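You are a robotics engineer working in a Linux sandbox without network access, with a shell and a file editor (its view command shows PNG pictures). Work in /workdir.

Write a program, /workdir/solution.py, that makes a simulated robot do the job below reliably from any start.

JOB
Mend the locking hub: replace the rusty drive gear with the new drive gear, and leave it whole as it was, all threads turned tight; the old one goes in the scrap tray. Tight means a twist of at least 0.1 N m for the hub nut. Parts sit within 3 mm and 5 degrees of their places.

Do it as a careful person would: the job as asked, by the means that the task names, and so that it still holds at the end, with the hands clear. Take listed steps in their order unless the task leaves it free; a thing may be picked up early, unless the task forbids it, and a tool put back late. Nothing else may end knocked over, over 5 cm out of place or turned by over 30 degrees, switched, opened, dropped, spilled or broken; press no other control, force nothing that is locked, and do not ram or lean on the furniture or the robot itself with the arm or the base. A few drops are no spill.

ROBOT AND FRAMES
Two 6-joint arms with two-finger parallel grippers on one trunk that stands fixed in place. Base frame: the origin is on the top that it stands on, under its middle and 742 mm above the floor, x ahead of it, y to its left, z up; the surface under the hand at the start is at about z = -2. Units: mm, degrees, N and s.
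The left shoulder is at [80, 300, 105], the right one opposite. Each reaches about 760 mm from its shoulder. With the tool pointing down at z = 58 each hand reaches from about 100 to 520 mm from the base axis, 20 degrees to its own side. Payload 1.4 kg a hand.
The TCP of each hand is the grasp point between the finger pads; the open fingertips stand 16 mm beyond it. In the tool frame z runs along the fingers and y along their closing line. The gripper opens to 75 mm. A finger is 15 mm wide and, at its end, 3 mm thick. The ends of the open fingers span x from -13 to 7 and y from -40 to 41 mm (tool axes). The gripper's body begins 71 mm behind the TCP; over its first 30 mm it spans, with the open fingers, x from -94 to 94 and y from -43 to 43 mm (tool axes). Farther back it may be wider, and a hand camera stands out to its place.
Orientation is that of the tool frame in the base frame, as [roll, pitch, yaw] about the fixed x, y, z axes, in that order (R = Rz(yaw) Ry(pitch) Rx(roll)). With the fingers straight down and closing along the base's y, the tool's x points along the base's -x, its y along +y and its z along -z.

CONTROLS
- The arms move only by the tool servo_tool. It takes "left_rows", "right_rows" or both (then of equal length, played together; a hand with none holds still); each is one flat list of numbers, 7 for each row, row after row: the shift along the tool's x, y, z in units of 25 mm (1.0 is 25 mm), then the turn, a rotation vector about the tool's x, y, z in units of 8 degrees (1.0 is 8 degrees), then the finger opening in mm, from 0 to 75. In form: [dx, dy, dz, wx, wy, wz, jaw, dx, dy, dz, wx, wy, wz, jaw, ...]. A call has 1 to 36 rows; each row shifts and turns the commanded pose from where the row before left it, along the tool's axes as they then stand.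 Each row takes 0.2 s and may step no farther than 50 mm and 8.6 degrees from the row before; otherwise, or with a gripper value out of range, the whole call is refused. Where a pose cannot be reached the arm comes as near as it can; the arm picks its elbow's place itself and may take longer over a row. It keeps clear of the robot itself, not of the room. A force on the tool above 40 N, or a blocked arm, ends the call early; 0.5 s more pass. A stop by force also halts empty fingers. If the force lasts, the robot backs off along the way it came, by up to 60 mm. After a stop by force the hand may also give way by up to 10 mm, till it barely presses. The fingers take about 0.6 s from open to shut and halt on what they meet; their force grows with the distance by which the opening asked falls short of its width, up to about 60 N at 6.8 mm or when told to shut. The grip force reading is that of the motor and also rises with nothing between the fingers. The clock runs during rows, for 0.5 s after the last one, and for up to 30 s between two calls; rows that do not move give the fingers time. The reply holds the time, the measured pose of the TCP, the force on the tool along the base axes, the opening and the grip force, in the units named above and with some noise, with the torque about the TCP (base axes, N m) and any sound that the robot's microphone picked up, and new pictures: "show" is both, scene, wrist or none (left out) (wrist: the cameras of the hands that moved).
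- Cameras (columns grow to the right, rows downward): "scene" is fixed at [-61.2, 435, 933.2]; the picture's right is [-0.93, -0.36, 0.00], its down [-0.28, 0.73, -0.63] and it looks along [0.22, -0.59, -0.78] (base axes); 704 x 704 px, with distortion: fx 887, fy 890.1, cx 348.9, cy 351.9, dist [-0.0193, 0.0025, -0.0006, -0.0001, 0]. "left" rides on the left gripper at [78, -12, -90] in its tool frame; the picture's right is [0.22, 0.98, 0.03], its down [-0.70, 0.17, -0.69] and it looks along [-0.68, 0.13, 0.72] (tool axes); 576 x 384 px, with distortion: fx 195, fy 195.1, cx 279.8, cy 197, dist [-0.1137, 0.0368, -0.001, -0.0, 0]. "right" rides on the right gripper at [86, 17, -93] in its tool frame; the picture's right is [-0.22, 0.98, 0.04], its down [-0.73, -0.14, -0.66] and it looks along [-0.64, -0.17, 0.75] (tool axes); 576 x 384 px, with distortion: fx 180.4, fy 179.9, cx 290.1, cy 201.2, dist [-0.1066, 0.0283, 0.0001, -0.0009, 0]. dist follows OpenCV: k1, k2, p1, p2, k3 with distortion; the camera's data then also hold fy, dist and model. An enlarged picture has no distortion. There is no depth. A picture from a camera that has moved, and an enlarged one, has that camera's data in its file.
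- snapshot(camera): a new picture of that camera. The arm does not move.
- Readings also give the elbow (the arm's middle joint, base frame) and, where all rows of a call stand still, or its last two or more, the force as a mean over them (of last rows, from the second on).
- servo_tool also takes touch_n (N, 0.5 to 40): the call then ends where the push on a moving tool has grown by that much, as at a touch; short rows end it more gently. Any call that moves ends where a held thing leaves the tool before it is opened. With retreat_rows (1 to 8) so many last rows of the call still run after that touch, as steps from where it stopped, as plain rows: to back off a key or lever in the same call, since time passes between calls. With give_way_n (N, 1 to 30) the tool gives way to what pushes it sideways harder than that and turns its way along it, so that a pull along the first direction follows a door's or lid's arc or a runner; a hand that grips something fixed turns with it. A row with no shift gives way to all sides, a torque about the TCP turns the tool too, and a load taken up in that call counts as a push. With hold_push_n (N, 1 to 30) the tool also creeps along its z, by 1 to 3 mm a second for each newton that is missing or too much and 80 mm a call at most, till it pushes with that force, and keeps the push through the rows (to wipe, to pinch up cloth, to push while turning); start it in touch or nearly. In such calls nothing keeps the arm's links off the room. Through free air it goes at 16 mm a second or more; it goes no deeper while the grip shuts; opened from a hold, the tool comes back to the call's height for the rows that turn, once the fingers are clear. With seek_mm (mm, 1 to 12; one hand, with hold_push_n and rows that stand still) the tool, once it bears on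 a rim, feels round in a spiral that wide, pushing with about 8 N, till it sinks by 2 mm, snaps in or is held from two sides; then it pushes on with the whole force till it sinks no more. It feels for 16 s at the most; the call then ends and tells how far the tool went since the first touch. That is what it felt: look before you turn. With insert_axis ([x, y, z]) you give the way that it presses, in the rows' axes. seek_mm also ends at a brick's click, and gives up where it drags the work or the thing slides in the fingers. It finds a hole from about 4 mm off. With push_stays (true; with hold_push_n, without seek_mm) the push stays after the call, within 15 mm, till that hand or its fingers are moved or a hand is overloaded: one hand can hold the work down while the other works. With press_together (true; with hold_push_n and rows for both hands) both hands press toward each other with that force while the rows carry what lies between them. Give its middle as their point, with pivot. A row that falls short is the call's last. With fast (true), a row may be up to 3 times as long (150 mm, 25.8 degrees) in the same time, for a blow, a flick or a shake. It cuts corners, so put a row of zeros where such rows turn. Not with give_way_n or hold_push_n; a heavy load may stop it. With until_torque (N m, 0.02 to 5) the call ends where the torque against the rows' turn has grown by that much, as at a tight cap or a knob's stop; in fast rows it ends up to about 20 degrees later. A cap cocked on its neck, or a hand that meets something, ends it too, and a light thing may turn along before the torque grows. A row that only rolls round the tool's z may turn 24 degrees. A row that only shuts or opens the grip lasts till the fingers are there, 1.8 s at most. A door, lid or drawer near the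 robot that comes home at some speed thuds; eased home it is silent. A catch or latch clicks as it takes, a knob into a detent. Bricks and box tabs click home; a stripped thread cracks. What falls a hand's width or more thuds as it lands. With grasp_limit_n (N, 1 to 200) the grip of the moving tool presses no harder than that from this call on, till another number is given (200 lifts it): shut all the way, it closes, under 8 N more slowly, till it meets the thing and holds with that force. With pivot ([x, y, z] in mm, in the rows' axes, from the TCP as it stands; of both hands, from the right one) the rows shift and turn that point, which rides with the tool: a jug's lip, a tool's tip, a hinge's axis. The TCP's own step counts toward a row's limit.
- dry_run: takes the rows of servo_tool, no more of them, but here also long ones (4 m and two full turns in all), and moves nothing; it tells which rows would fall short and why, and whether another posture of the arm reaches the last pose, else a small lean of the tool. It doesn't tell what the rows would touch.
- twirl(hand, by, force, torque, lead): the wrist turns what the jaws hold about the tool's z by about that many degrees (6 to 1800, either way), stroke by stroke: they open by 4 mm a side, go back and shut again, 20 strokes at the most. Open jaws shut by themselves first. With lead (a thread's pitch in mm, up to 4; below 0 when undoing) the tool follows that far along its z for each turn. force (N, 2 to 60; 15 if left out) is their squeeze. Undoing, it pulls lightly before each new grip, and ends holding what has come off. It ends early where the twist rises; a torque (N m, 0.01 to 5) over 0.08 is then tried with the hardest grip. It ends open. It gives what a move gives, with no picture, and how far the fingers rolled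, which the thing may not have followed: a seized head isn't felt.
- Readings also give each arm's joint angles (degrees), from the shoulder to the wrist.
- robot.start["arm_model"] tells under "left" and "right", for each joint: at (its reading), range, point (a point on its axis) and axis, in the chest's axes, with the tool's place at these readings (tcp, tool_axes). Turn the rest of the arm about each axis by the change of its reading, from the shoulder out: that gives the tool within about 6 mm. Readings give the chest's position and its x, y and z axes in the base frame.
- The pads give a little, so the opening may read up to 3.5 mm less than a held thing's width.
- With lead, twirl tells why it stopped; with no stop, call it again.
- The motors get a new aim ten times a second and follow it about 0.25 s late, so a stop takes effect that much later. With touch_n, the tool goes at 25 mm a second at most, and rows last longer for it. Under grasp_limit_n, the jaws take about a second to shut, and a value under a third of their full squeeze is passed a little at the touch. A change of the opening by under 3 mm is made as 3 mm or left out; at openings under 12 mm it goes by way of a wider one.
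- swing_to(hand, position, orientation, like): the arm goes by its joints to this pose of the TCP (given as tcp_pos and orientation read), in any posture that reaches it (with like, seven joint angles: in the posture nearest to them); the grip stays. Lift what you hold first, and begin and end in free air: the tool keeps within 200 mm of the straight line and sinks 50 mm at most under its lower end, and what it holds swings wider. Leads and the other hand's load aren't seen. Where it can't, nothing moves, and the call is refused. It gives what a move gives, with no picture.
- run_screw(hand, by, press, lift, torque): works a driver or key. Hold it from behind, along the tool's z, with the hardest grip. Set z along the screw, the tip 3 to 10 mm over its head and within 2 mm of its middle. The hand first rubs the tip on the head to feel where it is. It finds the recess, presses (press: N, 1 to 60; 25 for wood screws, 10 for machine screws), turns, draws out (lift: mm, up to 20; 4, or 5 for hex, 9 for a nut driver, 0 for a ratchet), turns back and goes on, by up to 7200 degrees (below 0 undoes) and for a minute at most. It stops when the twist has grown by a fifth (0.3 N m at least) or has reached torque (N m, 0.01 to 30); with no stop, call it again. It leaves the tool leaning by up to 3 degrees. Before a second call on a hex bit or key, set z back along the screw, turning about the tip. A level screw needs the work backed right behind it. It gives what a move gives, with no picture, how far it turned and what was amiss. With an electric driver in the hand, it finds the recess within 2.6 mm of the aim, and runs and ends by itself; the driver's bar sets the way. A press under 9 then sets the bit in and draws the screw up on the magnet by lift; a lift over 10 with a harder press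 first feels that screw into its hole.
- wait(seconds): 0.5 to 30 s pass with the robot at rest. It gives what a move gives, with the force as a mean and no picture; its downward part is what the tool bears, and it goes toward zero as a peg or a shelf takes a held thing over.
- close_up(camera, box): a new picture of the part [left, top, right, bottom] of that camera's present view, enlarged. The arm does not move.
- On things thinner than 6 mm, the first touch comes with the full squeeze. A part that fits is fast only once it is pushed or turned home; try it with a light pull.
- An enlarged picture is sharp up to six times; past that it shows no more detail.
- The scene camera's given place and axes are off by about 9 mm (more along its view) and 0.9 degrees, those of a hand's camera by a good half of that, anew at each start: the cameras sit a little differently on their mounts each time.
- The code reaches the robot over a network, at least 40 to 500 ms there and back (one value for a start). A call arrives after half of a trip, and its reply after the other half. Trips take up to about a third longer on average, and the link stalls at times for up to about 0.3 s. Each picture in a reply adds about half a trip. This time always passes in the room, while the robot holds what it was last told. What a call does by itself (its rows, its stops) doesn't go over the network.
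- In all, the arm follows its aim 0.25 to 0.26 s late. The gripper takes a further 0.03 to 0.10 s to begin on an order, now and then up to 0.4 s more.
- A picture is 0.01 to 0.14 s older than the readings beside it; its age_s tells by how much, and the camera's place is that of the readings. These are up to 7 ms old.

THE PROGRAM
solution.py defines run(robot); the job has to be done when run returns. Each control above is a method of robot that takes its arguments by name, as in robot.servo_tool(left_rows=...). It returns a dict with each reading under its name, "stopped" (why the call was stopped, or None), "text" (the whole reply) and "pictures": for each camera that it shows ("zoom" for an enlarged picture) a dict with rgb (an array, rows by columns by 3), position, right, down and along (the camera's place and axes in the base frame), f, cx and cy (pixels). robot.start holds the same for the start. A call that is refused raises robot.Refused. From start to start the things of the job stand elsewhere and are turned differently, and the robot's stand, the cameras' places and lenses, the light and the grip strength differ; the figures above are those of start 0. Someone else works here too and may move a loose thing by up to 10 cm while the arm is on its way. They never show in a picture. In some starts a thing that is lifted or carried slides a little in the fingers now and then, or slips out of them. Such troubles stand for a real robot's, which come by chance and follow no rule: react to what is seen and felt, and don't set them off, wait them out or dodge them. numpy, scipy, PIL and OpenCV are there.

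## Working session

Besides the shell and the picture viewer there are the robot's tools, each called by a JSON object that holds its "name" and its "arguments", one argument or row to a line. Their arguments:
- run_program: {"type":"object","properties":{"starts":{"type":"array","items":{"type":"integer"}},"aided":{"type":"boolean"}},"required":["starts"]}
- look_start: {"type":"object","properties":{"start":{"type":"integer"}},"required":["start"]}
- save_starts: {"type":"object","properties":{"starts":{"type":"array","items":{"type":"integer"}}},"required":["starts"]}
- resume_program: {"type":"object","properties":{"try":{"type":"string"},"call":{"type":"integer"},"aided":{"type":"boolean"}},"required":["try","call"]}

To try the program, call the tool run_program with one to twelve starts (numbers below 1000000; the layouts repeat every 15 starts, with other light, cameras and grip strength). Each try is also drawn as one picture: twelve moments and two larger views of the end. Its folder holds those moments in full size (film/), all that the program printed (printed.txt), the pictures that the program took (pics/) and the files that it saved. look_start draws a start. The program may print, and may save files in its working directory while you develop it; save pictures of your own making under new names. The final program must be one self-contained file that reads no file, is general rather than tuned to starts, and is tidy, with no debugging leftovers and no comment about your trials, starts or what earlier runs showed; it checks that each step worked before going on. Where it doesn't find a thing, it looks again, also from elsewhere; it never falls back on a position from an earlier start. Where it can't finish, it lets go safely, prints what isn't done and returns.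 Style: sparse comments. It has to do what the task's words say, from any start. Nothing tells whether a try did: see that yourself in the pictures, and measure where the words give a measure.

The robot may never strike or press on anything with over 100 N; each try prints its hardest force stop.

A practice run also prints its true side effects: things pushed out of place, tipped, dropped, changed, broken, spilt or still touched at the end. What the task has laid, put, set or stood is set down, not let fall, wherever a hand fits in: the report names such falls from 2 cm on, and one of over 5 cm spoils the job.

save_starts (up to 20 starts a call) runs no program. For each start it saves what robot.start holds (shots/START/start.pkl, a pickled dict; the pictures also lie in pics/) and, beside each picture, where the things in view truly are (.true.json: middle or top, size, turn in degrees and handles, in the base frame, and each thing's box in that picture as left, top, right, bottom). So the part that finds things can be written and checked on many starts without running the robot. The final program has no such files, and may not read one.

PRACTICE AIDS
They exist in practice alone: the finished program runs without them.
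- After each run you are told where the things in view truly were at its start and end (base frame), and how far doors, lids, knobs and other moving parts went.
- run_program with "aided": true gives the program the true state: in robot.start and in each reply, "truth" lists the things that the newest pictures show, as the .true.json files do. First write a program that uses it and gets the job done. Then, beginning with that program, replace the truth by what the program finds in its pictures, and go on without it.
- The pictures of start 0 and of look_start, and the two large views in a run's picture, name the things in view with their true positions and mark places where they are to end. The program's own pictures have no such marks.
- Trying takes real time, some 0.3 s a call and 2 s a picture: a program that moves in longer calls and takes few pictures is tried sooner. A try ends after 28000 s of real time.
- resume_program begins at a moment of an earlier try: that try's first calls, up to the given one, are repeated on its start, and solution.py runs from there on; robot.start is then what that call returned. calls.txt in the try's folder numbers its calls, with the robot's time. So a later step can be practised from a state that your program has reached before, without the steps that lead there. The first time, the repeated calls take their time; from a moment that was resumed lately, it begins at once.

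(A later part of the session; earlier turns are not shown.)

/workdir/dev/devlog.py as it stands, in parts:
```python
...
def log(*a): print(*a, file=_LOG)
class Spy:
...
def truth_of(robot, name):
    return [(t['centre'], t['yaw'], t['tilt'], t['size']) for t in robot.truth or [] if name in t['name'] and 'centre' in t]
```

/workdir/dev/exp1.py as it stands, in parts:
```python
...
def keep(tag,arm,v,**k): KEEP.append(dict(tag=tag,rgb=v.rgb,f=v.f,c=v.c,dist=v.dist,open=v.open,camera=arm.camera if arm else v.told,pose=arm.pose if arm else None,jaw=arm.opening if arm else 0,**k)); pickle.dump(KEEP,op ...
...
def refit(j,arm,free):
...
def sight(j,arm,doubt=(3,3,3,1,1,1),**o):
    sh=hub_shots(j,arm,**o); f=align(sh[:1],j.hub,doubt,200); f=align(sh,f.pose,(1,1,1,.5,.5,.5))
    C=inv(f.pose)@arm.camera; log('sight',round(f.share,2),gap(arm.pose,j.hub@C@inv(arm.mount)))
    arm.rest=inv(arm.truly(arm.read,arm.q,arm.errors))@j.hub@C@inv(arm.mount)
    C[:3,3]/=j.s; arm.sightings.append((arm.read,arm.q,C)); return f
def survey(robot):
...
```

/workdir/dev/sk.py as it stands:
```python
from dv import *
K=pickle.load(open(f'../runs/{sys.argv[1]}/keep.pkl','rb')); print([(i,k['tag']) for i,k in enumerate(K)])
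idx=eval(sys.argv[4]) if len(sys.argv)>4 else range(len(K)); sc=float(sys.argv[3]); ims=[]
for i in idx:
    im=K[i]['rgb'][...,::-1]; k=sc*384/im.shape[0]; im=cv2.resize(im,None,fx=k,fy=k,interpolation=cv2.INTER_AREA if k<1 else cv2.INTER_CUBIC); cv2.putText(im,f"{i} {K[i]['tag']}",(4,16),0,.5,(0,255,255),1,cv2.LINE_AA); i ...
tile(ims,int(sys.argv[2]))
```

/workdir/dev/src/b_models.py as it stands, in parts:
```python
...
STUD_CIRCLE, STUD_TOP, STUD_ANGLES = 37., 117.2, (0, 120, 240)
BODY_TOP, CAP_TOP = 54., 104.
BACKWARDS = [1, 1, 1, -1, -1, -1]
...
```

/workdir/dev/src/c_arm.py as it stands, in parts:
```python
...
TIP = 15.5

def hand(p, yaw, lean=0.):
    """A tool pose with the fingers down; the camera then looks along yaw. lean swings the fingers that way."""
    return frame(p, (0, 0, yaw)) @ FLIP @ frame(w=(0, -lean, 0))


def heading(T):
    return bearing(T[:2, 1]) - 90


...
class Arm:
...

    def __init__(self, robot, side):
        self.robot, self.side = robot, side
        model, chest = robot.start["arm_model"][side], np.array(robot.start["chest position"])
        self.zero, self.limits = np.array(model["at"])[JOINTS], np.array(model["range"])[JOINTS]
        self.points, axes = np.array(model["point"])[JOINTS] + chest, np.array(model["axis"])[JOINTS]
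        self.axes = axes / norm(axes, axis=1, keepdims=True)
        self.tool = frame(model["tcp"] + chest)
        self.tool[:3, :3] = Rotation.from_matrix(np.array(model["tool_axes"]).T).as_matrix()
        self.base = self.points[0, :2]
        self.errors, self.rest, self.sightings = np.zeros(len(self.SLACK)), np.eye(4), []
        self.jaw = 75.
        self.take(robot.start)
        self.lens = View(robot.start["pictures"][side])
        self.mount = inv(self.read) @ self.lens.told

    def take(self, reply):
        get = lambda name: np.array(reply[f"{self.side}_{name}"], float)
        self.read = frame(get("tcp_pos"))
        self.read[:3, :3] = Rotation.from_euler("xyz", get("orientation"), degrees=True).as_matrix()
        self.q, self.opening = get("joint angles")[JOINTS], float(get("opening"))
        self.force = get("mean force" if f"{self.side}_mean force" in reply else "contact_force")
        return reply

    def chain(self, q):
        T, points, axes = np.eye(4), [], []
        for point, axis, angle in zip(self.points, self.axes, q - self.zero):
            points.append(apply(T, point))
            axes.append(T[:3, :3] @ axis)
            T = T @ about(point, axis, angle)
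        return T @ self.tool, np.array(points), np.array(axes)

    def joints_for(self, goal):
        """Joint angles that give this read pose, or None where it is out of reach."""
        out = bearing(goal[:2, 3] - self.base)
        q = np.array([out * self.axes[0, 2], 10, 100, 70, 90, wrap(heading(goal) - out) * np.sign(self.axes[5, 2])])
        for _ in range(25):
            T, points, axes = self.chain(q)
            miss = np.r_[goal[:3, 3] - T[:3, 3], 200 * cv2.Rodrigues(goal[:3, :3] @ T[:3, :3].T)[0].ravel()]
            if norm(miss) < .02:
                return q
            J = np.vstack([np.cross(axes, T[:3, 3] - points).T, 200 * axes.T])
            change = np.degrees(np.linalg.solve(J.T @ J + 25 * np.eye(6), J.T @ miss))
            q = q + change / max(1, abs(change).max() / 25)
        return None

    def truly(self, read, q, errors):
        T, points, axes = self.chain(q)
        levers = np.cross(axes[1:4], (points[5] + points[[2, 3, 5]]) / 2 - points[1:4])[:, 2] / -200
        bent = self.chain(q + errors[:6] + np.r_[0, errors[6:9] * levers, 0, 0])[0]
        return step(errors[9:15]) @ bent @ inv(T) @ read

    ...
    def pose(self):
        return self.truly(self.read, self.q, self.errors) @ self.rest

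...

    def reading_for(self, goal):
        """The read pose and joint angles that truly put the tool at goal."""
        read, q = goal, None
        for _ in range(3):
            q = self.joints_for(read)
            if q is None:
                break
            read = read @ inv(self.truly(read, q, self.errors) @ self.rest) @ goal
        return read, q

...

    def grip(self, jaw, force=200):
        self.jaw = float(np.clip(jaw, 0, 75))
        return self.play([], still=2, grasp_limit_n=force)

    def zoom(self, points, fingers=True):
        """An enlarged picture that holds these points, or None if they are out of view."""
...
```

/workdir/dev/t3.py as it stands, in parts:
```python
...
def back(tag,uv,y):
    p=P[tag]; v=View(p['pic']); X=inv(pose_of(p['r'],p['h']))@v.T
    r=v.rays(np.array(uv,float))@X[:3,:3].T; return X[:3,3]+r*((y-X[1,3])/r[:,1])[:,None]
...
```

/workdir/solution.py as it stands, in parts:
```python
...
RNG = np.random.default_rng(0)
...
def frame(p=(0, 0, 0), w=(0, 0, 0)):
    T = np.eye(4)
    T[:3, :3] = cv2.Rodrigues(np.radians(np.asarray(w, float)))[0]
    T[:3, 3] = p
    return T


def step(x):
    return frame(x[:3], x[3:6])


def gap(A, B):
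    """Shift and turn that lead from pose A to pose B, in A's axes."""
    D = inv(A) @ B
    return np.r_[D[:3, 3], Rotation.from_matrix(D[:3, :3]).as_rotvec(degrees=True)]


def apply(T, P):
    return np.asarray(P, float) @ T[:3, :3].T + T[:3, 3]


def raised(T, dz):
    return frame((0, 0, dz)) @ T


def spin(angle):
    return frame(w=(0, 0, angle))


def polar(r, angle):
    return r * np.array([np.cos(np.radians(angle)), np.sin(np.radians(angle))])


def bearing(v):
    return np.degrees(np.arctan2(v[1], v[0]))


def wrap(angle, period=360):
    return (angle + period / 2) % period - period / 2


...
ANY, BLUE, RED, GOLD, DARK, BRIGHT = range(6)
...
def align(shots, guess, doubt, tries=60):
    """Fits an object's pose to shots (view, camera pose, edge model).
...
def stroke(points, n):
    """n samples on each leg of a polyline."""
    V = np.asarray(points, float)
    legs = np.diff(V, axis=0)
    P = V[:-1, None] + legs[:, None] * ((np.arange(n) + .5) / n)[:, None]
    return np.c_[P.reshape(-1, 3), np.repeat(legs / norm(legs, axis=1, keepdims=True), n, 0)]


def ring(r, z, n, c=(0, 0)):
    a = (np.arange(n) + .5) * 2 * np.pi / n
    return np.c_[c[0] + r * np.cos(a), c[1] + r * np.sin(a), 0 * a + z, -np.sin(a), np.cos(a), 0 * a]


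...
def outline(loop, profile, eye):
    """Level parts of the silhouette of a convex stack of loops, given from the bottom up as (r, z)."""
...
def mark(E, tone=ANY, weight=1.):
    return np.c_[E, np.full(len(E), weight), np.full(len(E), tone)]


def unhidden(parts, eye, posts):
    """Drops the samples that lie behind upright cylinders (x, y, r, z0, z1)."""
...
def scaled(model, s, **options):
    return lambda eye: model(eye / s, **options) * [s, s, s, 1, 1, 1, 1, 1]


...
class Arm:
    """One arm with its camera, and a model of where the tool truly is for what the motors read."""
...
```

View /workdir/dev/t.png

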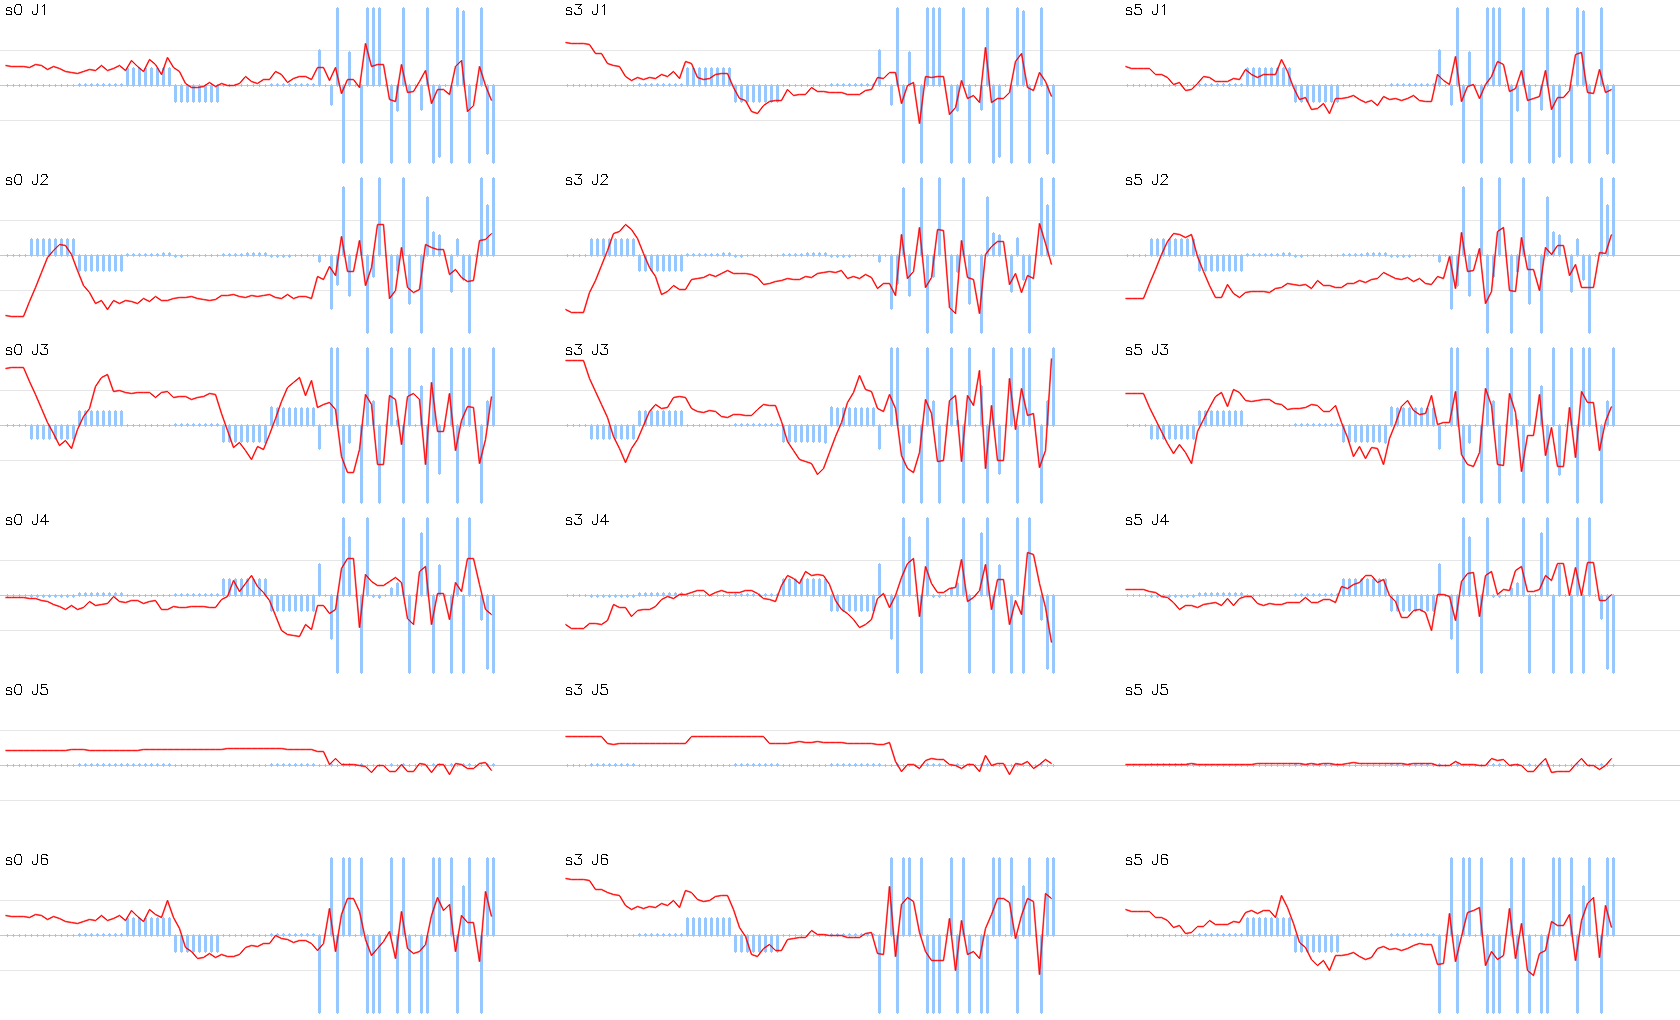

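```bash
cd /workdir/dev && python3 - <<'E'
import re
p='src/c_arm.py'; s=open(p).read()
a=s.index('    def joints_for'); b=s.index('    def truly')
s=s[:a]+'''    def joints_for(self, goal, q=None):
        """Joint angles that give this read pose, or None where it is out of reach."""
        if q is None:
            out = bearing(goal[:2, 3] - self.base)
            q = np.array([out * self.axes[0, 2], 10, 100, 70, 90, wrap(heading(goal) - out) * np.sign(self.axes[5, 2])])
        for _ in range(25):
            T, points, axes = self.chain(q)
            miss = np.r_[goal[:3, 3] - T[:3, 3], 200 * cv2.Rodrigues(goal[:3, :3] @ T[:3, :3].T)[0].ravel()]
            if norm(miss) < .02:
                return q
            J = np.vstack([np.cross(axes, T[:3, 3] - points).T, 200 * axes.T])
            change = np.degrees(np.linalg.solve(J.T @ J + 25 * np.eye(6), J.T @ miss))
            q = q + change / max(1, abs(change).max() / 25)
        return None

'''+s[b:]
a=s.index('    def reading_for'); b=s.index('    def grip')
s=s[:a]+'''    def reading_for(self, goal, q=None):
        """The read pose and joint angles that truly put the tool at goal."""
        read = goal
        for _ in range(3):
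            q = self.joints_for(read, q)
            if q is None:
                break
            read = read @ inv(self.truly(read, q, self.errors) @ self.rest) @ goal
        return read, q

    def move(self, *goals, pace=25., turn=7., still=1, **options):
        """Leads the tool through true poses. Each joint is aimed ahead by what its friction holds back."""
        q = self.joints_for(self.read, self.q)
        lead = self.aim - q
        aim, here, rows = self.chain(self.aim)[0], self.pose, []
        for there in goals:
            d = gap(here, there)
            n = int(np.ceil(max(norm(d[:3]) / pace, norm(d[3:]) / turn, 1e-6)))
            for i in range(1, n + 1):
                last, q = q, self.reading_for(here @ step(d * i / n), q)[1]
                if q is None:
                    raise Stuck("a place is out of reach")
                way = np.sign(q - last)
                within = np.where((way * lead > self.FRICTION) & (abs(lead) < 3 * self.FRICTION), 2, .15)
                lead = lead + (way * self.FRICTION - lead) * np.minimum(1, abs(q - last) / within)
                ahead = self.chain(q + lead)[0]
                rows += self.rows(gap(aim, ahead))
                aim = ahead
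            here = there
        self.aim = q + lead
        return self.play(rows + self.rows(np.zeros(6)) * still, **options)

    def rows(self, d):
        n = int(np.ceil(max(norm(d[:3]) / 48, norm(d[3:]) / 8.4, 1e-6)))
        return [[*gap(step(d * i / n), step(d * (i + 1) / n)) / [25, 25, 25, 8, 8, 8], self.jaw] for i in range(n)]

    def play(self, rows, **options):
        for i in range(0, len(rows), 36):
            flat = [float(x) for row in rows[i:i + 36] for x in row]
            reply = self.take(self.robot.servo_tool(**{f"{self.side}_rows": flat}, **options))
            if reply["stopped"] or "out of reach" in reply["text"]:
                self.aim = self.joints_for(self.read, self.q)
                return reply["stopped"] or "out of reach"
        return None

    def settle(self, goal, within=.5, tries=6):
        for _ in range(tries):
            miss = gap(self.pose, goal)
            if norm(miss[:3]) < within and norm(miss[3:]) < .5 + within / 2:
                return True
            if self.move(goal, pace=10):
                break
        return False

'''+s[b:]
s=s.replace("return self.play([], still=2, grasp_limit_n=force)","return self.play(self.rows(np.zeros(6)) * 2, grasp_limit_n=force)")
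s=s.replace("        self.take(robot.start)\n","        self.take(robot.start)\n        self.aim = self.joints_for(self.read, self.q)\n")
s=s.replace("\n    def __init__(self, robot, side):","    FRICTION = np.array([.22, .4, .45, .3, .08, .35])\n\n    def __init__(self, robot, side):")
s=s.replace("def hand(p","class Stuck(Exception):\n    pass\n\n\ndef hand(p")
open(p,'w').write(s)
E
cat >> src/b_models.py <<'E'


def nut_edges(eye):
    flange = mark(outline(lambda r, z: ring(r, z, 30), [(8.62, .3), (8.62, 1)], eye), GOLD)
    parts = [mark(ring(6.32, NUT_HEIGHT, 30)), mark(ring(4.26, NUT_HEIGHT, 24) * BACKWARDS, GOLD),
             unhidden([flange], eye, [(0, 0, 7.3, 2, NUT_HEIGHT)])]
    for a in range(30, 390, 60):
        corner = polar(7.48, a)
        if max(polar(1, a + side) @ (eye[:2] - corner) for side in (30, -30)) > 0:
            parts.append(mark(stroke([[*corner, 2.2], [*corner, 9.8]], 8)))
    return np.vstack(parts)
E
sed -i 's/^BODY_TOP, CAP_TOP = 54., 104./BODY_TOP, CAP_TOP, NUT_HEIGHT = 54., 104., 11./' src/b_models.py
cat > exp3.py <<'E'
def near(j,arm,tag,P,r=14):
    v=arm.zoom(P+np.r_[np.eye(3),-np.eye(3)]*r); keep(tag,arm,v,hub=j.hub,s=j.s); return v
def see_nut(j,arm,T):
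    v=near(j,arm,'nut',T[:3,3]+[0,0,5]); sh=[(v,arm.camera,scaled(nut_edges,j.s))]
    f=max((align(sh,T@spin(a),[.3,.3,1.5,.3,.3,10]) for a in (0,20,40)),key=lambda f:f.share)
    log('nut',round(f.share,2),apply(inv(j.hub),f.pose[:3,3])/j.s,round(bearing(f.pose[:2,0])%60)); return f.pose
def run(robot):
    robot=Spy(robot); j,arm,az=survey(robot); s=j.s
    T=j.hub@frame(s*np.r_[polar(37,0),105])
    arm.jaw=24; at=lambda h,dz=0:hand(T[:3,3]+[0,0,TIP+3+dz],h)
    arm.move(at(az-60,30)); arm.settle(at(az-60,15)); sight(j,arm); refit(j,arm,False); N=see_nut(j,arm,T); T[2,3]=N[2,3]
    h0=az-80+wrap(bearing(N[:2,0])+90-(az-80),60); log('h0',h0,az)
    for i in range(16):
        arm.settle(at(h0),.8); arm.grip(0,20); log('gripped',gap(at(h0),arm.pose))
        arm.move(*[at(h0+a,a/360*1.5+1) for a in range(20,121,20)]); log('turned',gap(at(h0+120),arm.pose))
        arm.grip(24); arm.move(*[at(h0+a,.5) for a in range(100,-1,-20)])
        sight(j,arm); N=see_nut(j,arm,T); T[2,3]=N[2,3]; log(truth_of(robot,'nut'))
        if norm(N[:2,3]-T[:2,3])>2: break
E
cat src/*.py devlog.py exp1.py exp3.py > ../solution.py
```

```text
(no output)
```

{"name": "run_program", "arguments": {
  "starts": [0],
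  "aided": true
}}

```text
start 0: the program ran to its end; ended at 342 s after 225 calls; force stops 0; side effects: the hand isn't clear of lh cap; picture: runs/009_start0/film.png
truly, at the start (base frame, mm): new drive gear middle [131.0, -8.0, 8.0], turned -134.0 degrees; hub cap middle [184.0, -167.0, 83.0], turned -95.0 degrees; hub nut middle [211.0, -169.0, 106.0], turned -41.0 degrees; hub nut middle [161.0, -134.0, 105.0], turned -137.0 degrees; hub nut middle [156.0, -195.0, 105.0], turned -49.0 degrees; scrap top [239.0, -418.0, 2.0], turned -100.0 degrees; brake cleaner can middle [576.0, 336.0, 91.0], turned -70.0 degrees; leaflet middle [492.0, -107.0, 128.0], turned -90.0 degrees; scrap tray middle [239.0, -418.0, 13.0], turned -100.0 degrees; washer rest middle [306.0, -22.0, 10.0], turned -119.0 degrees; oxygen sensor box middle [787.0, 283.0, 27.0], turned 107.0 degrees
truly, at the end (base frame, mm): new drive gear middle [131.0, -8.0, 8.0], turned -134.0 degrees; hub cap middle [184.0, -167.0, 83.0], turned -95.0 degrees; hub nut middle [211.0, -169.0, 112.0], turned -129.0 degrees; hub nut middle [161.0, -134.0, 105.0], turned -137.0 degrees; hub nut middle [156.0, -195.0, 105.0], turned -49.0 degrees; scrap top [239.0, -418.0, 2.0], turned -100.0 degrees; brake cleaner can middle [576.0, 336.0, 91.0], turned -70.0 degrees; washer rest middle [306.0, -22.0, 10.0], turned -119.0 degrees; scrap tray middle [239.0, -418.0, 13.0], turned -100.0 degrees; leaflet middle [492.0, -107.0, 128.0], turned -90.0 degrees; oxygen sensor box middle [787.0, 283.0, 27.0], turned 107.0 degrees
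```

```bash
cd /workdir && sed -n '17,62p' runs/009_start0/log.txt | cut -c1-170; grep -E "^nut|^turned" runs/009_start0/log.txt;  grep -E "^\[\(" runs/009_start0/log.txt | cut -c1-40
```

```text
refit [-0.   -0.09 -0.48 -0.53  1.27  3.33  0.15 -0.1   0.47  0.01  0.   -0.06 -0.08 -0.13  0.  ] [ 182.12 -165.62    2.41] 0.9559654661316694 0.7201383295812324
true hub [ 176.   -166.    105.33] {'name': 'hub cap', 'centre': [184.0, -167.0, 83.0], 'size': [80.0, 73.0, 65.0], 'yaw': -95.0, 'tilt': 0, 'foot_top_z': [50.0, 115.0]}
   #18 servo r 10  t=22.8 p=[209.1, -172.5, 146.3] o=[-179.3, -2.4, 172.6] F=[1.4, 0.2, 0.6] T=[0.02, 0.01, -0.01] jaw=24.0 g=0.1 
   #19 servo r 3  t=24.1 p=[209.6, -173.3, 132.4] o=[-179.4, -2.3, 172.3] F=[1.0, -0.1, 0.5] T=[-0.03, -0.01, -0.03] jaw=24.0 g=0.0 
   #20 servo r 2  t=25.2 p=[210.5, -172.3, 133.5] o=[-179.9, -1.7, 172.4] F=[-0.4, -0.3, 0.6] T=[-0.04, 0.0, -0.01] jaw=24.0 g=0.0 
   #21 servo r 2  t=26.3 p=[212.6, -171.2, 133.8] o=[180.0, -1.4, 172.6] F=[-2.8, -1.2, -0.7] T=[0.02, -0.02, 0.01] jaw=24.0 g=0.0 
   #22 servo r 2  t=27.4 p=[211.5, -172.0, 133.7] o=[-179.8, -1.8, 172.5] F=[-0.7, 0.7, 0.5] T=[0.0, -0.05, 0.01] jaw=24.0 g=0.1 
   #23 servo r 2  t=28.5 p=[211.8, -171.3, 134.3] o=[179.9, -1.5, 172.5] F=[-0.8, -1.3, -1.2] T=[-0.02, 0.0, 0.02] jaw=24.0 g=0.0 
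   #24 servo r 2  t=29.6 p=[212.2, -171.5, 134.2] o=[179.9, -1.5, 172.3] F=[-1.0, -0.2, 0.1] T=[-0.02, -0.02, 0.02] jaw=24.0 g=0.0 
sight 0.9 [-0.17  0.36 -0.54 -0.14  0.04 -0.17]
refit [-0.07  0.03 -0.51 -0.41  1.2   3.27 -0.04 -0.17  0.42  0.17  0.1  -0.5  -0.06 -0.2   0.03] [ 182.12 -165.62    2.41] 0.9559654889442128 0.7635373915417949
nut 0.64 [ 36.91  -0.19 105.87] 49
h0 -41.06084916276418 49.100292535000655
   #28 servo r 6  t=32.7 p=[208.1, -171.8, 118.2] o=[-178.7, -1.6, 142.2] F=[0.6, 0.1, 0.6] T=[0.0, 0.0, 0.03] jaw=24.0 g=0.2 
   #29 servo r 2  t=33.9 p=[208.5, -171.8, 118.2] o=[-178.7, -1.5, 142.2] F=[-0.3, -0.8, -0.6] T=[-0.04, 0.05, -0.01] jaw=24.0 g=0.0 
   #30 servo r 2  t=34.9 p=[210.9, -170.9, 120.3] o=[-179.3, -1.2, 142.5] F=[-0.9, 0.5, -0.4] T=[0.0, 0.03, -0.02] jaw=24.0 g=0.0 
   #31 servo r 2  t=36.0 p=[209.8, -172.3, 117.6] o=[-178.9, -1.5, 142.2] F=[0.1, -1.1, 1.2] T=[0.01, -0.02, 0.01] jaw=24.0 g=0.1 
   #32 servo r 2  t=37.1 p=[207.4, -172.1, 118.0] o=[-178.5, -1.6, 142.4] F=[-0.2, 0.0, -0.9] T=[0.04, 0.01, 0.01] jaw=24.0 g=0.1 
   #33 servo r 2  t=38.3 p=[210.4, -170.6, 120.6] o=[-179.1, -1.3, 142.0] F=[-1.3, -0.8, -0.1] T=[-0.02, -0.02, 0.05] jaw=24.0 g=0.1 
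   #34 servo r 2 {'grasp_limit_n': 20} t=40.2 p=[211.1, -170.4, 120.4] o=[-179.3, -1.3, 141.9] F=[-0.4, -0.7, 0.1] T=[0.04, 0.01, -0.06] jaw=13.4 g=16.3 
gripped [-1.26  0.29 -0.63  0.04 -0.45  0.33]
   #35 servo r 19  t=44.7 p=[213.4, -169.0, 119.8] o=[178.1, 0.0, -97.5] F=[0.7, 0.6, 2.7] T=[0.05, -0.05, 0.01] jaw=13.4 g=16.8 
turned [-1.05  0.84 -1.04 -0.06 -0.18 -0.27]
   #36 servo r 2 {'grasp_limit_n': 200} t=46.0 p=[213.1, -169.0, 119.9] o=[178.1, -0.1, -97.5] F=[0.6, 0.3, 0.5] T=[0.03, -0.03, 0.0] jaw=24.5 g=0.0 
   #37 servo r 19  t=50.6 p=[208.1, -172.4, 118.4] o=[-178.8, -1.6, 142.5] F=[0.4, 0.0, 0.8] T=[0.0, -0.03, 0.03] jaw=24.5 g=0.0 
sight 0.82 [ 0.03  0.66 -0.15 -0.12 -0.04 -0.16]
nut 0.7 [ 36.91   0.3  106.99] 48
[([211.0, -169.0, 106.0], 78.0, 0, [17.0, 17.0, 11.0]), ([161.0, -134.0, 105.0], -137.0, 0, [17.0, 17.0, 11.0]), ([156.0, -195.0, 105.0], -49.0, 0, [17.0, 17.0, 11.0])]
   #41 servo r 2  t=52.7 p=[207.9, -172.5, 119.3] o=[-178.4, -1.7, 142.0] F=[-0.8, 0.3, -0.3] T=[0.01, -0.01, 0.04] jaw=24.5 g=0.0 
   #42 servo r 2  t=53.8 p=[209.2, -171.5, 120.5] o=[-178.9, -1.5, 142.3] F=[-0.8, -0.4, -1.0] T=[0.02, 0.02, 0.01] jaw=24.5 g=0.0 
   #43 servo r 2  t=54.9 p=[210.4, -171.0, 120.4] o=[-179.1, -1.4, 142.0] F=[0.5, 0.0, -0.1] T=[-0.02, 0.02, 0.02] jaw=24.5 g=0.1 
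   #44 servo r 2  t=56.0 p=[210.5, -171.5, 121.6] o=[-179.4, -1.3, 142.1] F=[1.0, 1.3, 0.4] T=[0.02, -0.02, -0.02] jaw=24.5 g=0.1 
   #45 servo r 2  t=57.1 p=[208.5, -171.9, 118.3] o=[-178.6, -1.7, 142.2] F=[0.8, 0.1, 0.6] T=[-0.03, 0.01, 0.01] jaw=24.5 g=0.0 
   #46 servo r 2  t=58.3 p=[208.3, -171.7, 119.4] o=[-178.8, -1.5, 142.1] F=[-0.4, -1.0, -1.0] T=[0.03, -0.05, -0.04] jaw=24.5 g=0.0 
   #47 servo r 2 {'grasp_limit_n': 20} t=60.2 p=[210.5, -170.5, 120.5] o=[-179.4, -1.5, 141.9] F=[0.8, -0.1, 0.0] T=[0.03, -0.03, -0.01] jaw=13.4 g=15.7 
gripped [-0.85  0.47  0.2  -0.17 -0.29  0.17]
   #48 servo r 19  t=64.8 p=[213.3, -169.4, 120.0] o=[178.2, 0.3, -97.6] F=[0.9, 0.1, 0.7] T=[-0.01, 0.09, -0.01] jaw=13.4 g=15.8 
turned [-0.58  1.53 -0.34 -0.11 -0.52 -0.33]
   #49 servo r 2 {'grasp_limit_n': 200} t=66.1 p=[212.2, -170.5, 120.2] o=[178.0, 0.1, -97.6] F=[0.3, 0.3, 1.0] T=[0.0, -0.01, -0.02] jaw=24.5 g=0.1 
   #50 servo r 19  t=70.6 p=[208.5, -173.8, 119.5] o=[-178.6, -1.7, 142.4] F=[1.0, 0.7, 0.1] T=[0.02, 0.01, 0.02] jaw=24.5 g=0.1 
sight 0.83 [ 0.06  0.02  0.28 -0.1   0.07 -0.06]
nut 0.66 [ 37.01   0.25 107.29] 47
[([211.0, -169.0, 107.0], -163.0, 0, [17.0, 17.0, 11.0]), ([161.0, -134.0, 105.0], -137.0, 0, [17.0, 17.0, 11.0]), ([156.0, -195.0, 105.0], -49.0, 0, [17.0, 17.0, 11.0])]
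   #54 servo r 2  t=72.7 p=[208.3, -172.4, 119.3] o=[-178.7, -1.7, 142.1] F=[0.8, -0.8, -0.5] T=[0.01, 0.01, -0.01] jaw=24.5 g=0.0 
   #55 servo r 2  t=73.8 p=[208.7, -171.6, 120.1] o=[-178.8, -1.6, 142.2] F=[-0.5, -0.6, -1.4] T=[0.06, -0.01, -0.02] jaw=24.5 g=0.1 
   #56 servo r 2  t=74.9 p=[210.1, -171.1, 121.2] o=[-179.1, -1.5, 142.1] F=[-0.5, -0.7, -0.9] T=[0.0, -0.05, 0.02] jaw=24.5 g=0.1 
nut 0.64 [ 36.91  -0.19 105.87] 49
turned [-1.05  0.84 -1.04 -0.06 -0.18 -0.27]
nut 0.7 [ 36.91   0.3  106.99] 48
turned [-0.58  1.53 -0.34 -0.11 -0.52 -0.33]
nut 0.66 [ 37.01   0.25 107.29] 47
turned [-1.26  1.49 -0.67 -0.2  -0.36 -0.29]
nut 0.63 [ 37.06   0.11 107.48] 45
turned [-1.31  1.58 -0.19 -0.16 -0.36 -0.17]
nut 0.65 [ 36.95   0.28 108.17] 41
turned [-1.2   1.52  0.06 -0.33 -0.28 -0.21]
nut 0.66 [ 36.84   0.36 108.68] 18
turned [-0.94  1.47 -0.89 -0.03 -0.45 -0.04]
nut 0.64 [ 36.91   0.33 109.01] 19
turned [-1.12  1.14  0.47 -0.41 -0.44 -0.13]
nut 0.63 [ 36.89   0.37 109.51] 19
turned [-1.04  1.57 -0.24 -0.27 -0.61 -0.04]
nut 0.65 [ 36.85   0.33 109.94] 19
turned [-1.02  1.1  -0.16 -0.23 -0.53 -0.08]
nut 0.68 [ 36.85   0.36 110.37] 19
turned [-0.31  1.6  -0.53 -0.23 -0.69 -0.19]
nut 0.65 [ 36.88   0.35 110.77] 19
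turned [-1.04  1.46 -0.01 -0.26 -0.46  0.24]
nut 0.65 [ 36.91   0.32 111.11] 19
turned [-1.24  1.21 -0.49 -0.26 -0.69  0.  ]
nut 0.68 [ 36.93   0.31 111.53] 18
turned [-1.2   1.46  0.07 -0.21 -0.7   0.01]
nut 0.67 [ 36.9    0.34 111.97] 18
turned [-0.61  1.51 -0.24 -0.24 -0.71  0.07]
nut 0.69 [ 36.86   0.34 112.4 ] 18
turned [-0.62  1.53  0.35 -0.29 -0.51 -0.13]
nut 0.66 [ 36.89   0.36 112.51] 22
turned [-0.15  1.45  0.66 -0.31 -0.3   0.06]
nut 0.66 [ 36.88   0.33 112.49] 21
[([211.0, -169.0, 106.0], 78.0, 0, [17.0
[([211.0, -169.0, 107.0], -163.0, 0, [17
[([211.0, -169.0, 107.0], -45.0, 0, [17.
[([211.0, -169.0, 108.0], 71.0, 0, [17.0
[([211.0, -169.0, 108.0], 168.0, 0, [17.
[([211.0, -169.0, 108.0], -71.0, 0, [17.
[([211.0, -169.0, 109.0], 49.0, 0, [17.0
[([211.0, -169.0, 109.0], 169.0, 0, [17.
[([211.0, -169.0, 110.0], -71.0, 0, [17.
[([211.0, -169.0, 110.0], 49.0, 0, [17.0
[([211.0, -169.0, 110.0], 169.0, 0, [17.
[([211.0, -169.0, 111.0], -71.0, 0, [17.
[([211.0, -169.0, 111.0], 49.0, 0, [17.0
[([211.0, -169.0, 112.0], 169.0, 0, [17.
[([211.0, -169.0, 112.0], -128.0, 0, [17
[([211.0, -169.0, 112.0], -129.0, 0, [17
```

```bash
cd /workdir && tail -42 runs/009_start0/log.txt | grep -v "servo r 2  t" | cut -c1-170; cd dev; python3 sk.py 009_start0 4 0.6 "[0,4,5,13,14,15,16]" >/dev/null
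```

```text
   #193 servo r 2 {'grasp_limit_n': 20} t=289.6 p=[210.7, -170.2, 125.3] o=[-179.3, -1.5, 142.0] F=[-0.5, -0.9, 1.4] T=[0.01, -0.03, 0.03] jaw=11.8 g=19.8 
gripped [-0.31  1.33  0.01 -0.18 -0.17 -0.03]
   #194 servo r 19  t=294.2 p=[214.0, -169.0, 124.5] o=[178.2, 0.6, -98.1] F=[0.1, 1.0, 1.4] T=[-0.01, 0.04, -0.02] jaw=11.8 g=19.1 
turned [-0.61  1.51 -0.24 -0.24 -0.71  0.07]
   #195 servo r 2 {'grasp_limit_n': 200} t=295.5 p=[213.7, -169.2, 124.1] o=[178.2, 0.5, -98.0] F=[-0.5, -0.5, 1.1] T=[0.01, 0.0, -0.01] jaw=23.8 g=0.0 
   #196 servo r 19  t=300.1 p=[207.4, -172.6, 121.8] o=[-178.2, -1.9, 141.8] F=[-0.1, 0.4, 0.1] T=[0.03, -0.02, 0.01] jaw=23.8 g=0.1 
sight 0.77 [-0.09 -0.34 -0.12  0.04 -0.01  0.01]
nut 0.69 [ 36.86   0.34 112.4 ] 18
[([211.0, -169.0, 112.0], 169.0, 0, [17.0, 17.0, 11.0]), ([161.0, -134.0, 105.0], -137.0, 0, [17.0, 17.0, 11.0]), ([156.0, -195.0, 105.0], -49.0, 0, [17.0, 17.0, 11.0])]
   #206 servo r 2 {'grasp_limit_n': 20} t=309.7 p=[210.7, -170.8, 125.0] o=[-179.1, -1.5, 141.9] F=[-1.5, -1.1, 0.5] T=[0.01, -0.03, 0.02] jaw=11.8 g=19.6 
gripped [-0.8   0.53  0.62  0.05 -0.19  0.07]
   #207 servo r 19  t=314.2 p=[213.6, -169.0, 124.2] o=[178.1, 0.4, -97.9] F=[0.3, 0.5, 3.2] T=[0.01, 0.01, -0.02] jaw=11.8 g=19.1 
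turned [-0.62  1.53  0.35 -0.29 -0.51 -0.13]
   #208 servo r 2 {'grasp_limit_n': 200} t=315.5 p=[213.7, -169.5, 123.8] o=[178.2, 0.3, -97.9] F=[0.3, 1.1, 1.4] T=[0.0, 0.0, 0.01] jaw=23.8 g=0.2 
   #209 servo r 19  t=320.1 p=[208.0, -173.4, 121.8] o=[-178.4, -1.6, 142.0] F=[1.7, 1.1, -0.5] T=[0.0, -0.03, 0.05] jaw=23.8 g=0.3 
sight 0.78 [-0.19  0.13  0.1  -0.02  0.01 -0.02]
nut 0.66 [ 36.89   0.36 112.51] 22
[([211.0, -169.0, 112.0], -128.0, 0, [17.0, 17.0, 11.0]), ([161.0, -134.0, 105.0], -137.0, 0, [17.0, 17.0, 11.0]), ([156.0, -195.0, 105.0], -49.0, 0, [17.0, 17.0, 11.0])]
   #219 servo r 2 {'grasp_limit_n': 20} t=329.7 p=[210.6, -170.8, 125.1] o=[-179.3, -1.3, 142.0] F=[-0.6, -0.1, 1.6] T=[0.01, 0.01, 0.05] jaw=11.8 g=19.9 
gripped [-0.89  0.61  0.7  -0.18 -0.37 -0.04]
   #220 servo r 19  t=334.8 p=[213.7, -169.7, 124.1] o=[178.1, 0.2, -98.1] F=[0.9, 0.2, 2.1] T=[0.04, 0.04, -0.01] jaw=11.9 g=16.9 
turned [-0.15  1.45  0.66 -0.31 -0.3   0.06]
   #221 servo r 2 {'grasp_limit_n': 200} t=336.5 p=[214.7, -171.1, 123.4] o=[178.7, -0.2, -97.8] F=[0.3, 0.4, 0.6] T=[0.01, 0.01, 0.01] jaw=23.9 g=0.0 
   #222 servo r 19  t=341.1 p=[207.4, -172.5, 122.2] o=[-178.3, -1.9, 141.5] F=[0.2, 0.3, 0.8] T=[0.06, 0.0, 0.03] jaw=23.9 g=0.1 
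sight 0.77 [ 0.12 -0.26  0.18  0.03  0.03  0.03]
nut 0.66 [ 36.88   0.33 112.49] 21
[([211.0, -169.0, 112.0], -129.0, 0, [17.0, 17.0, 11.0]), ([161.0, -134.0, 105.0], -137.0, 0, [17.0, 17.0, 11.0]), ([156.0, -195.0, 105.0], -49.0, 0, [17.0, 17.0, 11.0])]
```

View /workdir/dev/t.png

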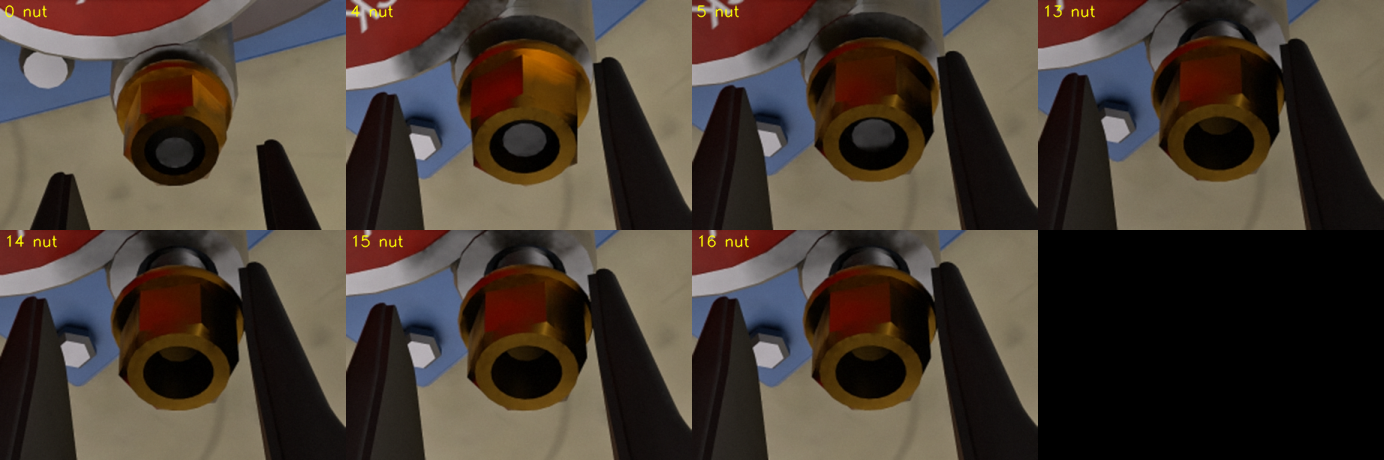

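```bash
cd /workdir/dev && cat > exp4.py <<'E'
def run(robot):
    robot=Spy(robot); arm=Arm(robot,'right'); arm.jaw=0
    for i in range(5): arm.move(raised(arm.pose,3))
    keep('up',arm,arm.zoom(apply(arm.pose,np.r_[np.eye(3),-np.eye(3)]*25+[0,0,20]))); log(truth_of(robot,'nut'))
    arm.move(raised(arm.pose,25))
    for P in ([230,-300,120],[370,-300,60]):
      for A,n,per in ((0,0,1),(1.5,6,1),(2.5,6,1),(4,6,1),(1.6,5,2)):
        res=[]
        for k in range(4):
            g=hand(P+RNG.uniform(-15,15,3),RNG.uniform(-20,20)); arm.move(g); e=[norm(gap(arm.pose,g)[:3])]
            for it in range(2 if A else 0):
                q=arm.joints_for(arm.read,arm.q); want=arm.joints_for(g,q); c=want if it==0 else arm.aim+want-q
                rows=[]; aim=arm.chain(arm.aim)[0]; sg=np.sign(want-q)
                for i in range(n+1):
                    T=arm.chain(c+sg*arm.FRICTION*A*(1-i/n)**.7*(-1)**i)[0]; rows+=arm.rows(gap(aim,T))+arm.rows(np.zeros(6))*(per-1); aim=T
                arm.aim=c; arm.play(rows); e.append(norm(gap(arm.pose,g)[:3]))
            res.append(e)
        log('RES',P,A,n,per,np.round(res,1).T.tolist())
E
cat src/*.py devlog.py exp1.py exp4.py > ../solution.py
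```

```text
(no output)
```

{"name": "resume_program", "arguments": {
  "try": "009_start0",
  "call": 207,
  "aided": true
}}

```text
start 0: the program crashed; ended at 314 s after 0 calls; force stops 0; side effects: lh nut0 is still touched; picture: runs/010_start0/film.png
truly, at the start (base frame, mm): new drive gear middle [131.0, -8.0, 8.0], turned -134.0 degrees; hub cap middle [184.0, -167.0, 83.0], turned -95.0 degrees; hub nut middle [211.0, -169.0, 106.0], turned -41.0 degrees; hub nut middle [161.0, -134.0, 105.0], turned -137.0 degrees; hub nut middle [156.0, -195.0, 105.0], turned -49.0 degrees; scrap top [239.0, -418.0, 2.0], turned -100.0 degrees; brake cleaner can middle [576.0, 336.0, 91.0], turned -70.0 degrees; leaflet middle [492.0, -107.0, 128.0], turned -90.0 degrees; scrap tray middle [239.0, -418.0, 13.0], turned -100.0 degrees; washer rest middle [306.0, -22.0, 10.0], turned -119.0 degrees; oxygen sensor box middle [787.0, 283.0, 27.0], turned 107.0 degrees
truly, at the end (base frame, mm): new drive gear middle [131.0, -8.0, 8.0], turned -134.0 degrees; hub cap middle [184.0, -167.0, 83.0], turned -95.0 degrees; hub nut middle [211.0, -169.0, 112.0], turned -71.0 degrees; hub nut middle [161.0, -134.0, 105.0], turned -137.0 degrees; hub nut middle [156.0, -195.0, 105.0], turned -49.0 degrees; scrap top [239.0, -418.0, 2.0], turned -100.0 degrees; brake cleaner can middle [576.0, 336.0, 91.0], turned -70.0 degrees; brake cleaner can cap middle [576.0, 336.0, 179.0], turned -70.0 degrees; washer rest middle [306.0, -22.0, 10.0], turned -119.0 degrees; scrap tray middle [239.0, -418.0, 13.0], turned -100.0 degrees; leaflet middle [492.0, -107.0, 128.0], turned -90.0 degrees; oxygen sensor box middle [787.0, 283.0, 27.0], turned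 107.0 degrees
Traceback (most recent call last):
  File "solution.py", line 551, in run
    robot=Spy(robot); arm=Arm(robot,'right'); arm.jaw=0
                          ~~~^^^^^^^^^^^^^^^
  File "solution.py", line 366, in __init__
    self.lens = View(robot.start["pictures"][side])
                     ~~~~~~~~~~~~~~~~~~~~~~~^^^^^^
KeyError: 'right'
```

```bash
cd /workdir; ls runs | tail -2; head -7 runs/010*/log.txt | cut -c1-200; grep RES runs/010*/log.txt
```

```text
009_start0
010_start0
```

```bash
cd /workdir/dev && sed -i "s/robot=Spy(robot); arm=Arm/robot=Spy(robot); S=pickle.load(open('\/workdir\/shots\/0\/start.pkl','rb')); robot.start={**S,**robot.start,'pictures':S['pictures']}; arm=Arm/" exp4.py && cat src/*.py devlog.py exp1.py exp4.py > ../solution.py
```

```text
(no output)
```

{"name": "resume_program", "arguments": {
  "try": "009_start0",
  "call": 207,
  "aided": true
}}

```text
start 0: the program crashed; ended at 320 s after 5 calls; force stops 0; side effects: lh nut0 is still touched; picture: runs/011_start0/film.png
truly, at the start (base frame, mm): new drive gear middle [131.0, -8.0, 8.0], turned -134.0 degrees; hub cap middle [184.0, -167.0, 83.0], turned -95.0 degrees; hub nut middle [211.0, -169.0, 106.0], turned -41.0 degrees; hub nut middle [161.0, -134.0, 105.0], turned -137.0 degrees; hub nut middle [156.0, -195.0, 105.0], turned -49.0 degrees; scrap top [239.0, -418.0, 2.0], turned -100.0 degrees; brake cleaner can middle [576.0, 336.0, 91.0], turned -70.0 degrees; leaflet middle [492.0, -107.0, 128.0], turned -90.0 degrees; scrap tray middle [239.0, -418.0, 13.0], turned -100.0 degrees; washer rest middle [306.0, -22.0, 10.0], turned -119.0 degrees; oxygen sensor box middle [787.0, 283.0, 27.0], turned 107.0 degrees
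truly, at the end (base frame, mm): new drive gear middle [131.0, -8.0, 8.0], turned -134.0 degrees; hub cap middle [184.0, -167.0, 83.0], turned -95.0 degrees; hub nut middle [207.0, -175.0, 118.0], turned -71.0 degrees; hub nut middle [161.0, -134.0, 105.0], turned -137.0 degrees; hub nut middle [156.0, -195.0, 105.0], turned -49.0 degrees; scrap top [239.0, -418.0, 2.0], turned -100.0 degrees; brake cleaner can middle [576.0, 336.0, 91.0], turned -70.0 degrees; brake cleaner can cap middle [576.0, 336.0, 179.0], turned -70.0 degrees; washer rest middle [306.0, -22.0, 10.0], turned -119.0 degrees; scrap tray middle [239.0, -418.0, 13.0], turned -100.0 degrees; leaflet middle [492.0, -107.0, 128.0], turned -90.0 degrees; oxygen sensor box middle [787.0, 283.0, 27.0], turned 107.0 degrees
Traceback (most recent call last):
  File "solution.py", line 553, in run
    keep('up',arm,arm.zoom(apply(arm.pose,np.r_[np.eye(3),-np.eye(3)]*25+[0,0,20]))); log(truth_of(robot,'nut'))
    ~~~~^^^^^^^^^^^^^^^^^^^^^^^^^^^^^^^^^^^^^^^^^^^^^^^^^^^^^^^^^^^^^^^^^^^^^^^^^^^^
  File "solution.py", line 516, in keep
    def keep(tag,arm,v,**k): KEEP.append(dict(tag=tag,rgb=v.rgb,f=v.f,c=v.c,dist=v.dist,open=v.open,camera=arm.camera if arm else v.told,pose=arm.pose if arm else None,jaw=arm.opening if arm else 0,**k)); pickle.dump(KEEP,open('keep.pkl','wb'))
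                                                          ^^^^^
AttributeError: 'NoneType' object has no attribute 'rgb'
```

```bash
cd /workdir; ls runs | tail -1; head -7 runs/011*/log.txt | cut -c1-200; grep RES runs/011*/log.txt
```

```text
011_start0
   #1 servo r 2  t=315.4 p=[213.3, -169.3, 124.5] o=[178.1, 0.3, -97.8] F=[0.1, 0.7, -0.8] T=[-0.04, -0.04, -0.02] jaw=11.8 g=19.3 
   #2 servo r 2  t=316.5 p=[213.1, -169.4, 126.1] o=[178.1, 0.2, -97.8] F=[0.2, 0.3, -0.3] T=[0.01, 0.0, -0.01] jaw=11.8 g=19.4 
   #3 servo r 2  t=317.6 p=[213.5, -169.5, 127.3] o=[178.0, 0.3, -97.6] F=[0.1, -0.9, -1.3] T=[0.01, -0.05, -0.01] jaw=11.8 g=18.9 
   #4 servo r 2  t=318.7 p=[211.7, -171.7, 130.1] o=[177.9, -0.4, -97.7] F=[0.0, -0.4, -0.6] T=[0.03, 0.02, -0.02] jaw=11.8 g=19.2 
   #5 servo r 2  t=319.8 p=[209.5, -173.9, 130.7] o=[177.4, -1.0, -97.7] F=[-0.7, 0.0, -1.8] T=[0.0, -0.01, -0.01] jaw=11.8 g=19.6 
```

```bash
cd /workdir/dev && python3 - <<'E'
s=open('exp4.py').read().split('\n')
s[1:5]=["    robot=Spy(robot); arm=Arm(robot,'right')"]
open('exp4.py','w').write('\n'.join(s).replace('[370,-300,60]','[330,-480,80]'))
E
cat src/*.py devlog.py exp1.py exp4.py > ../solution.py
```

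```text
(no output)
```

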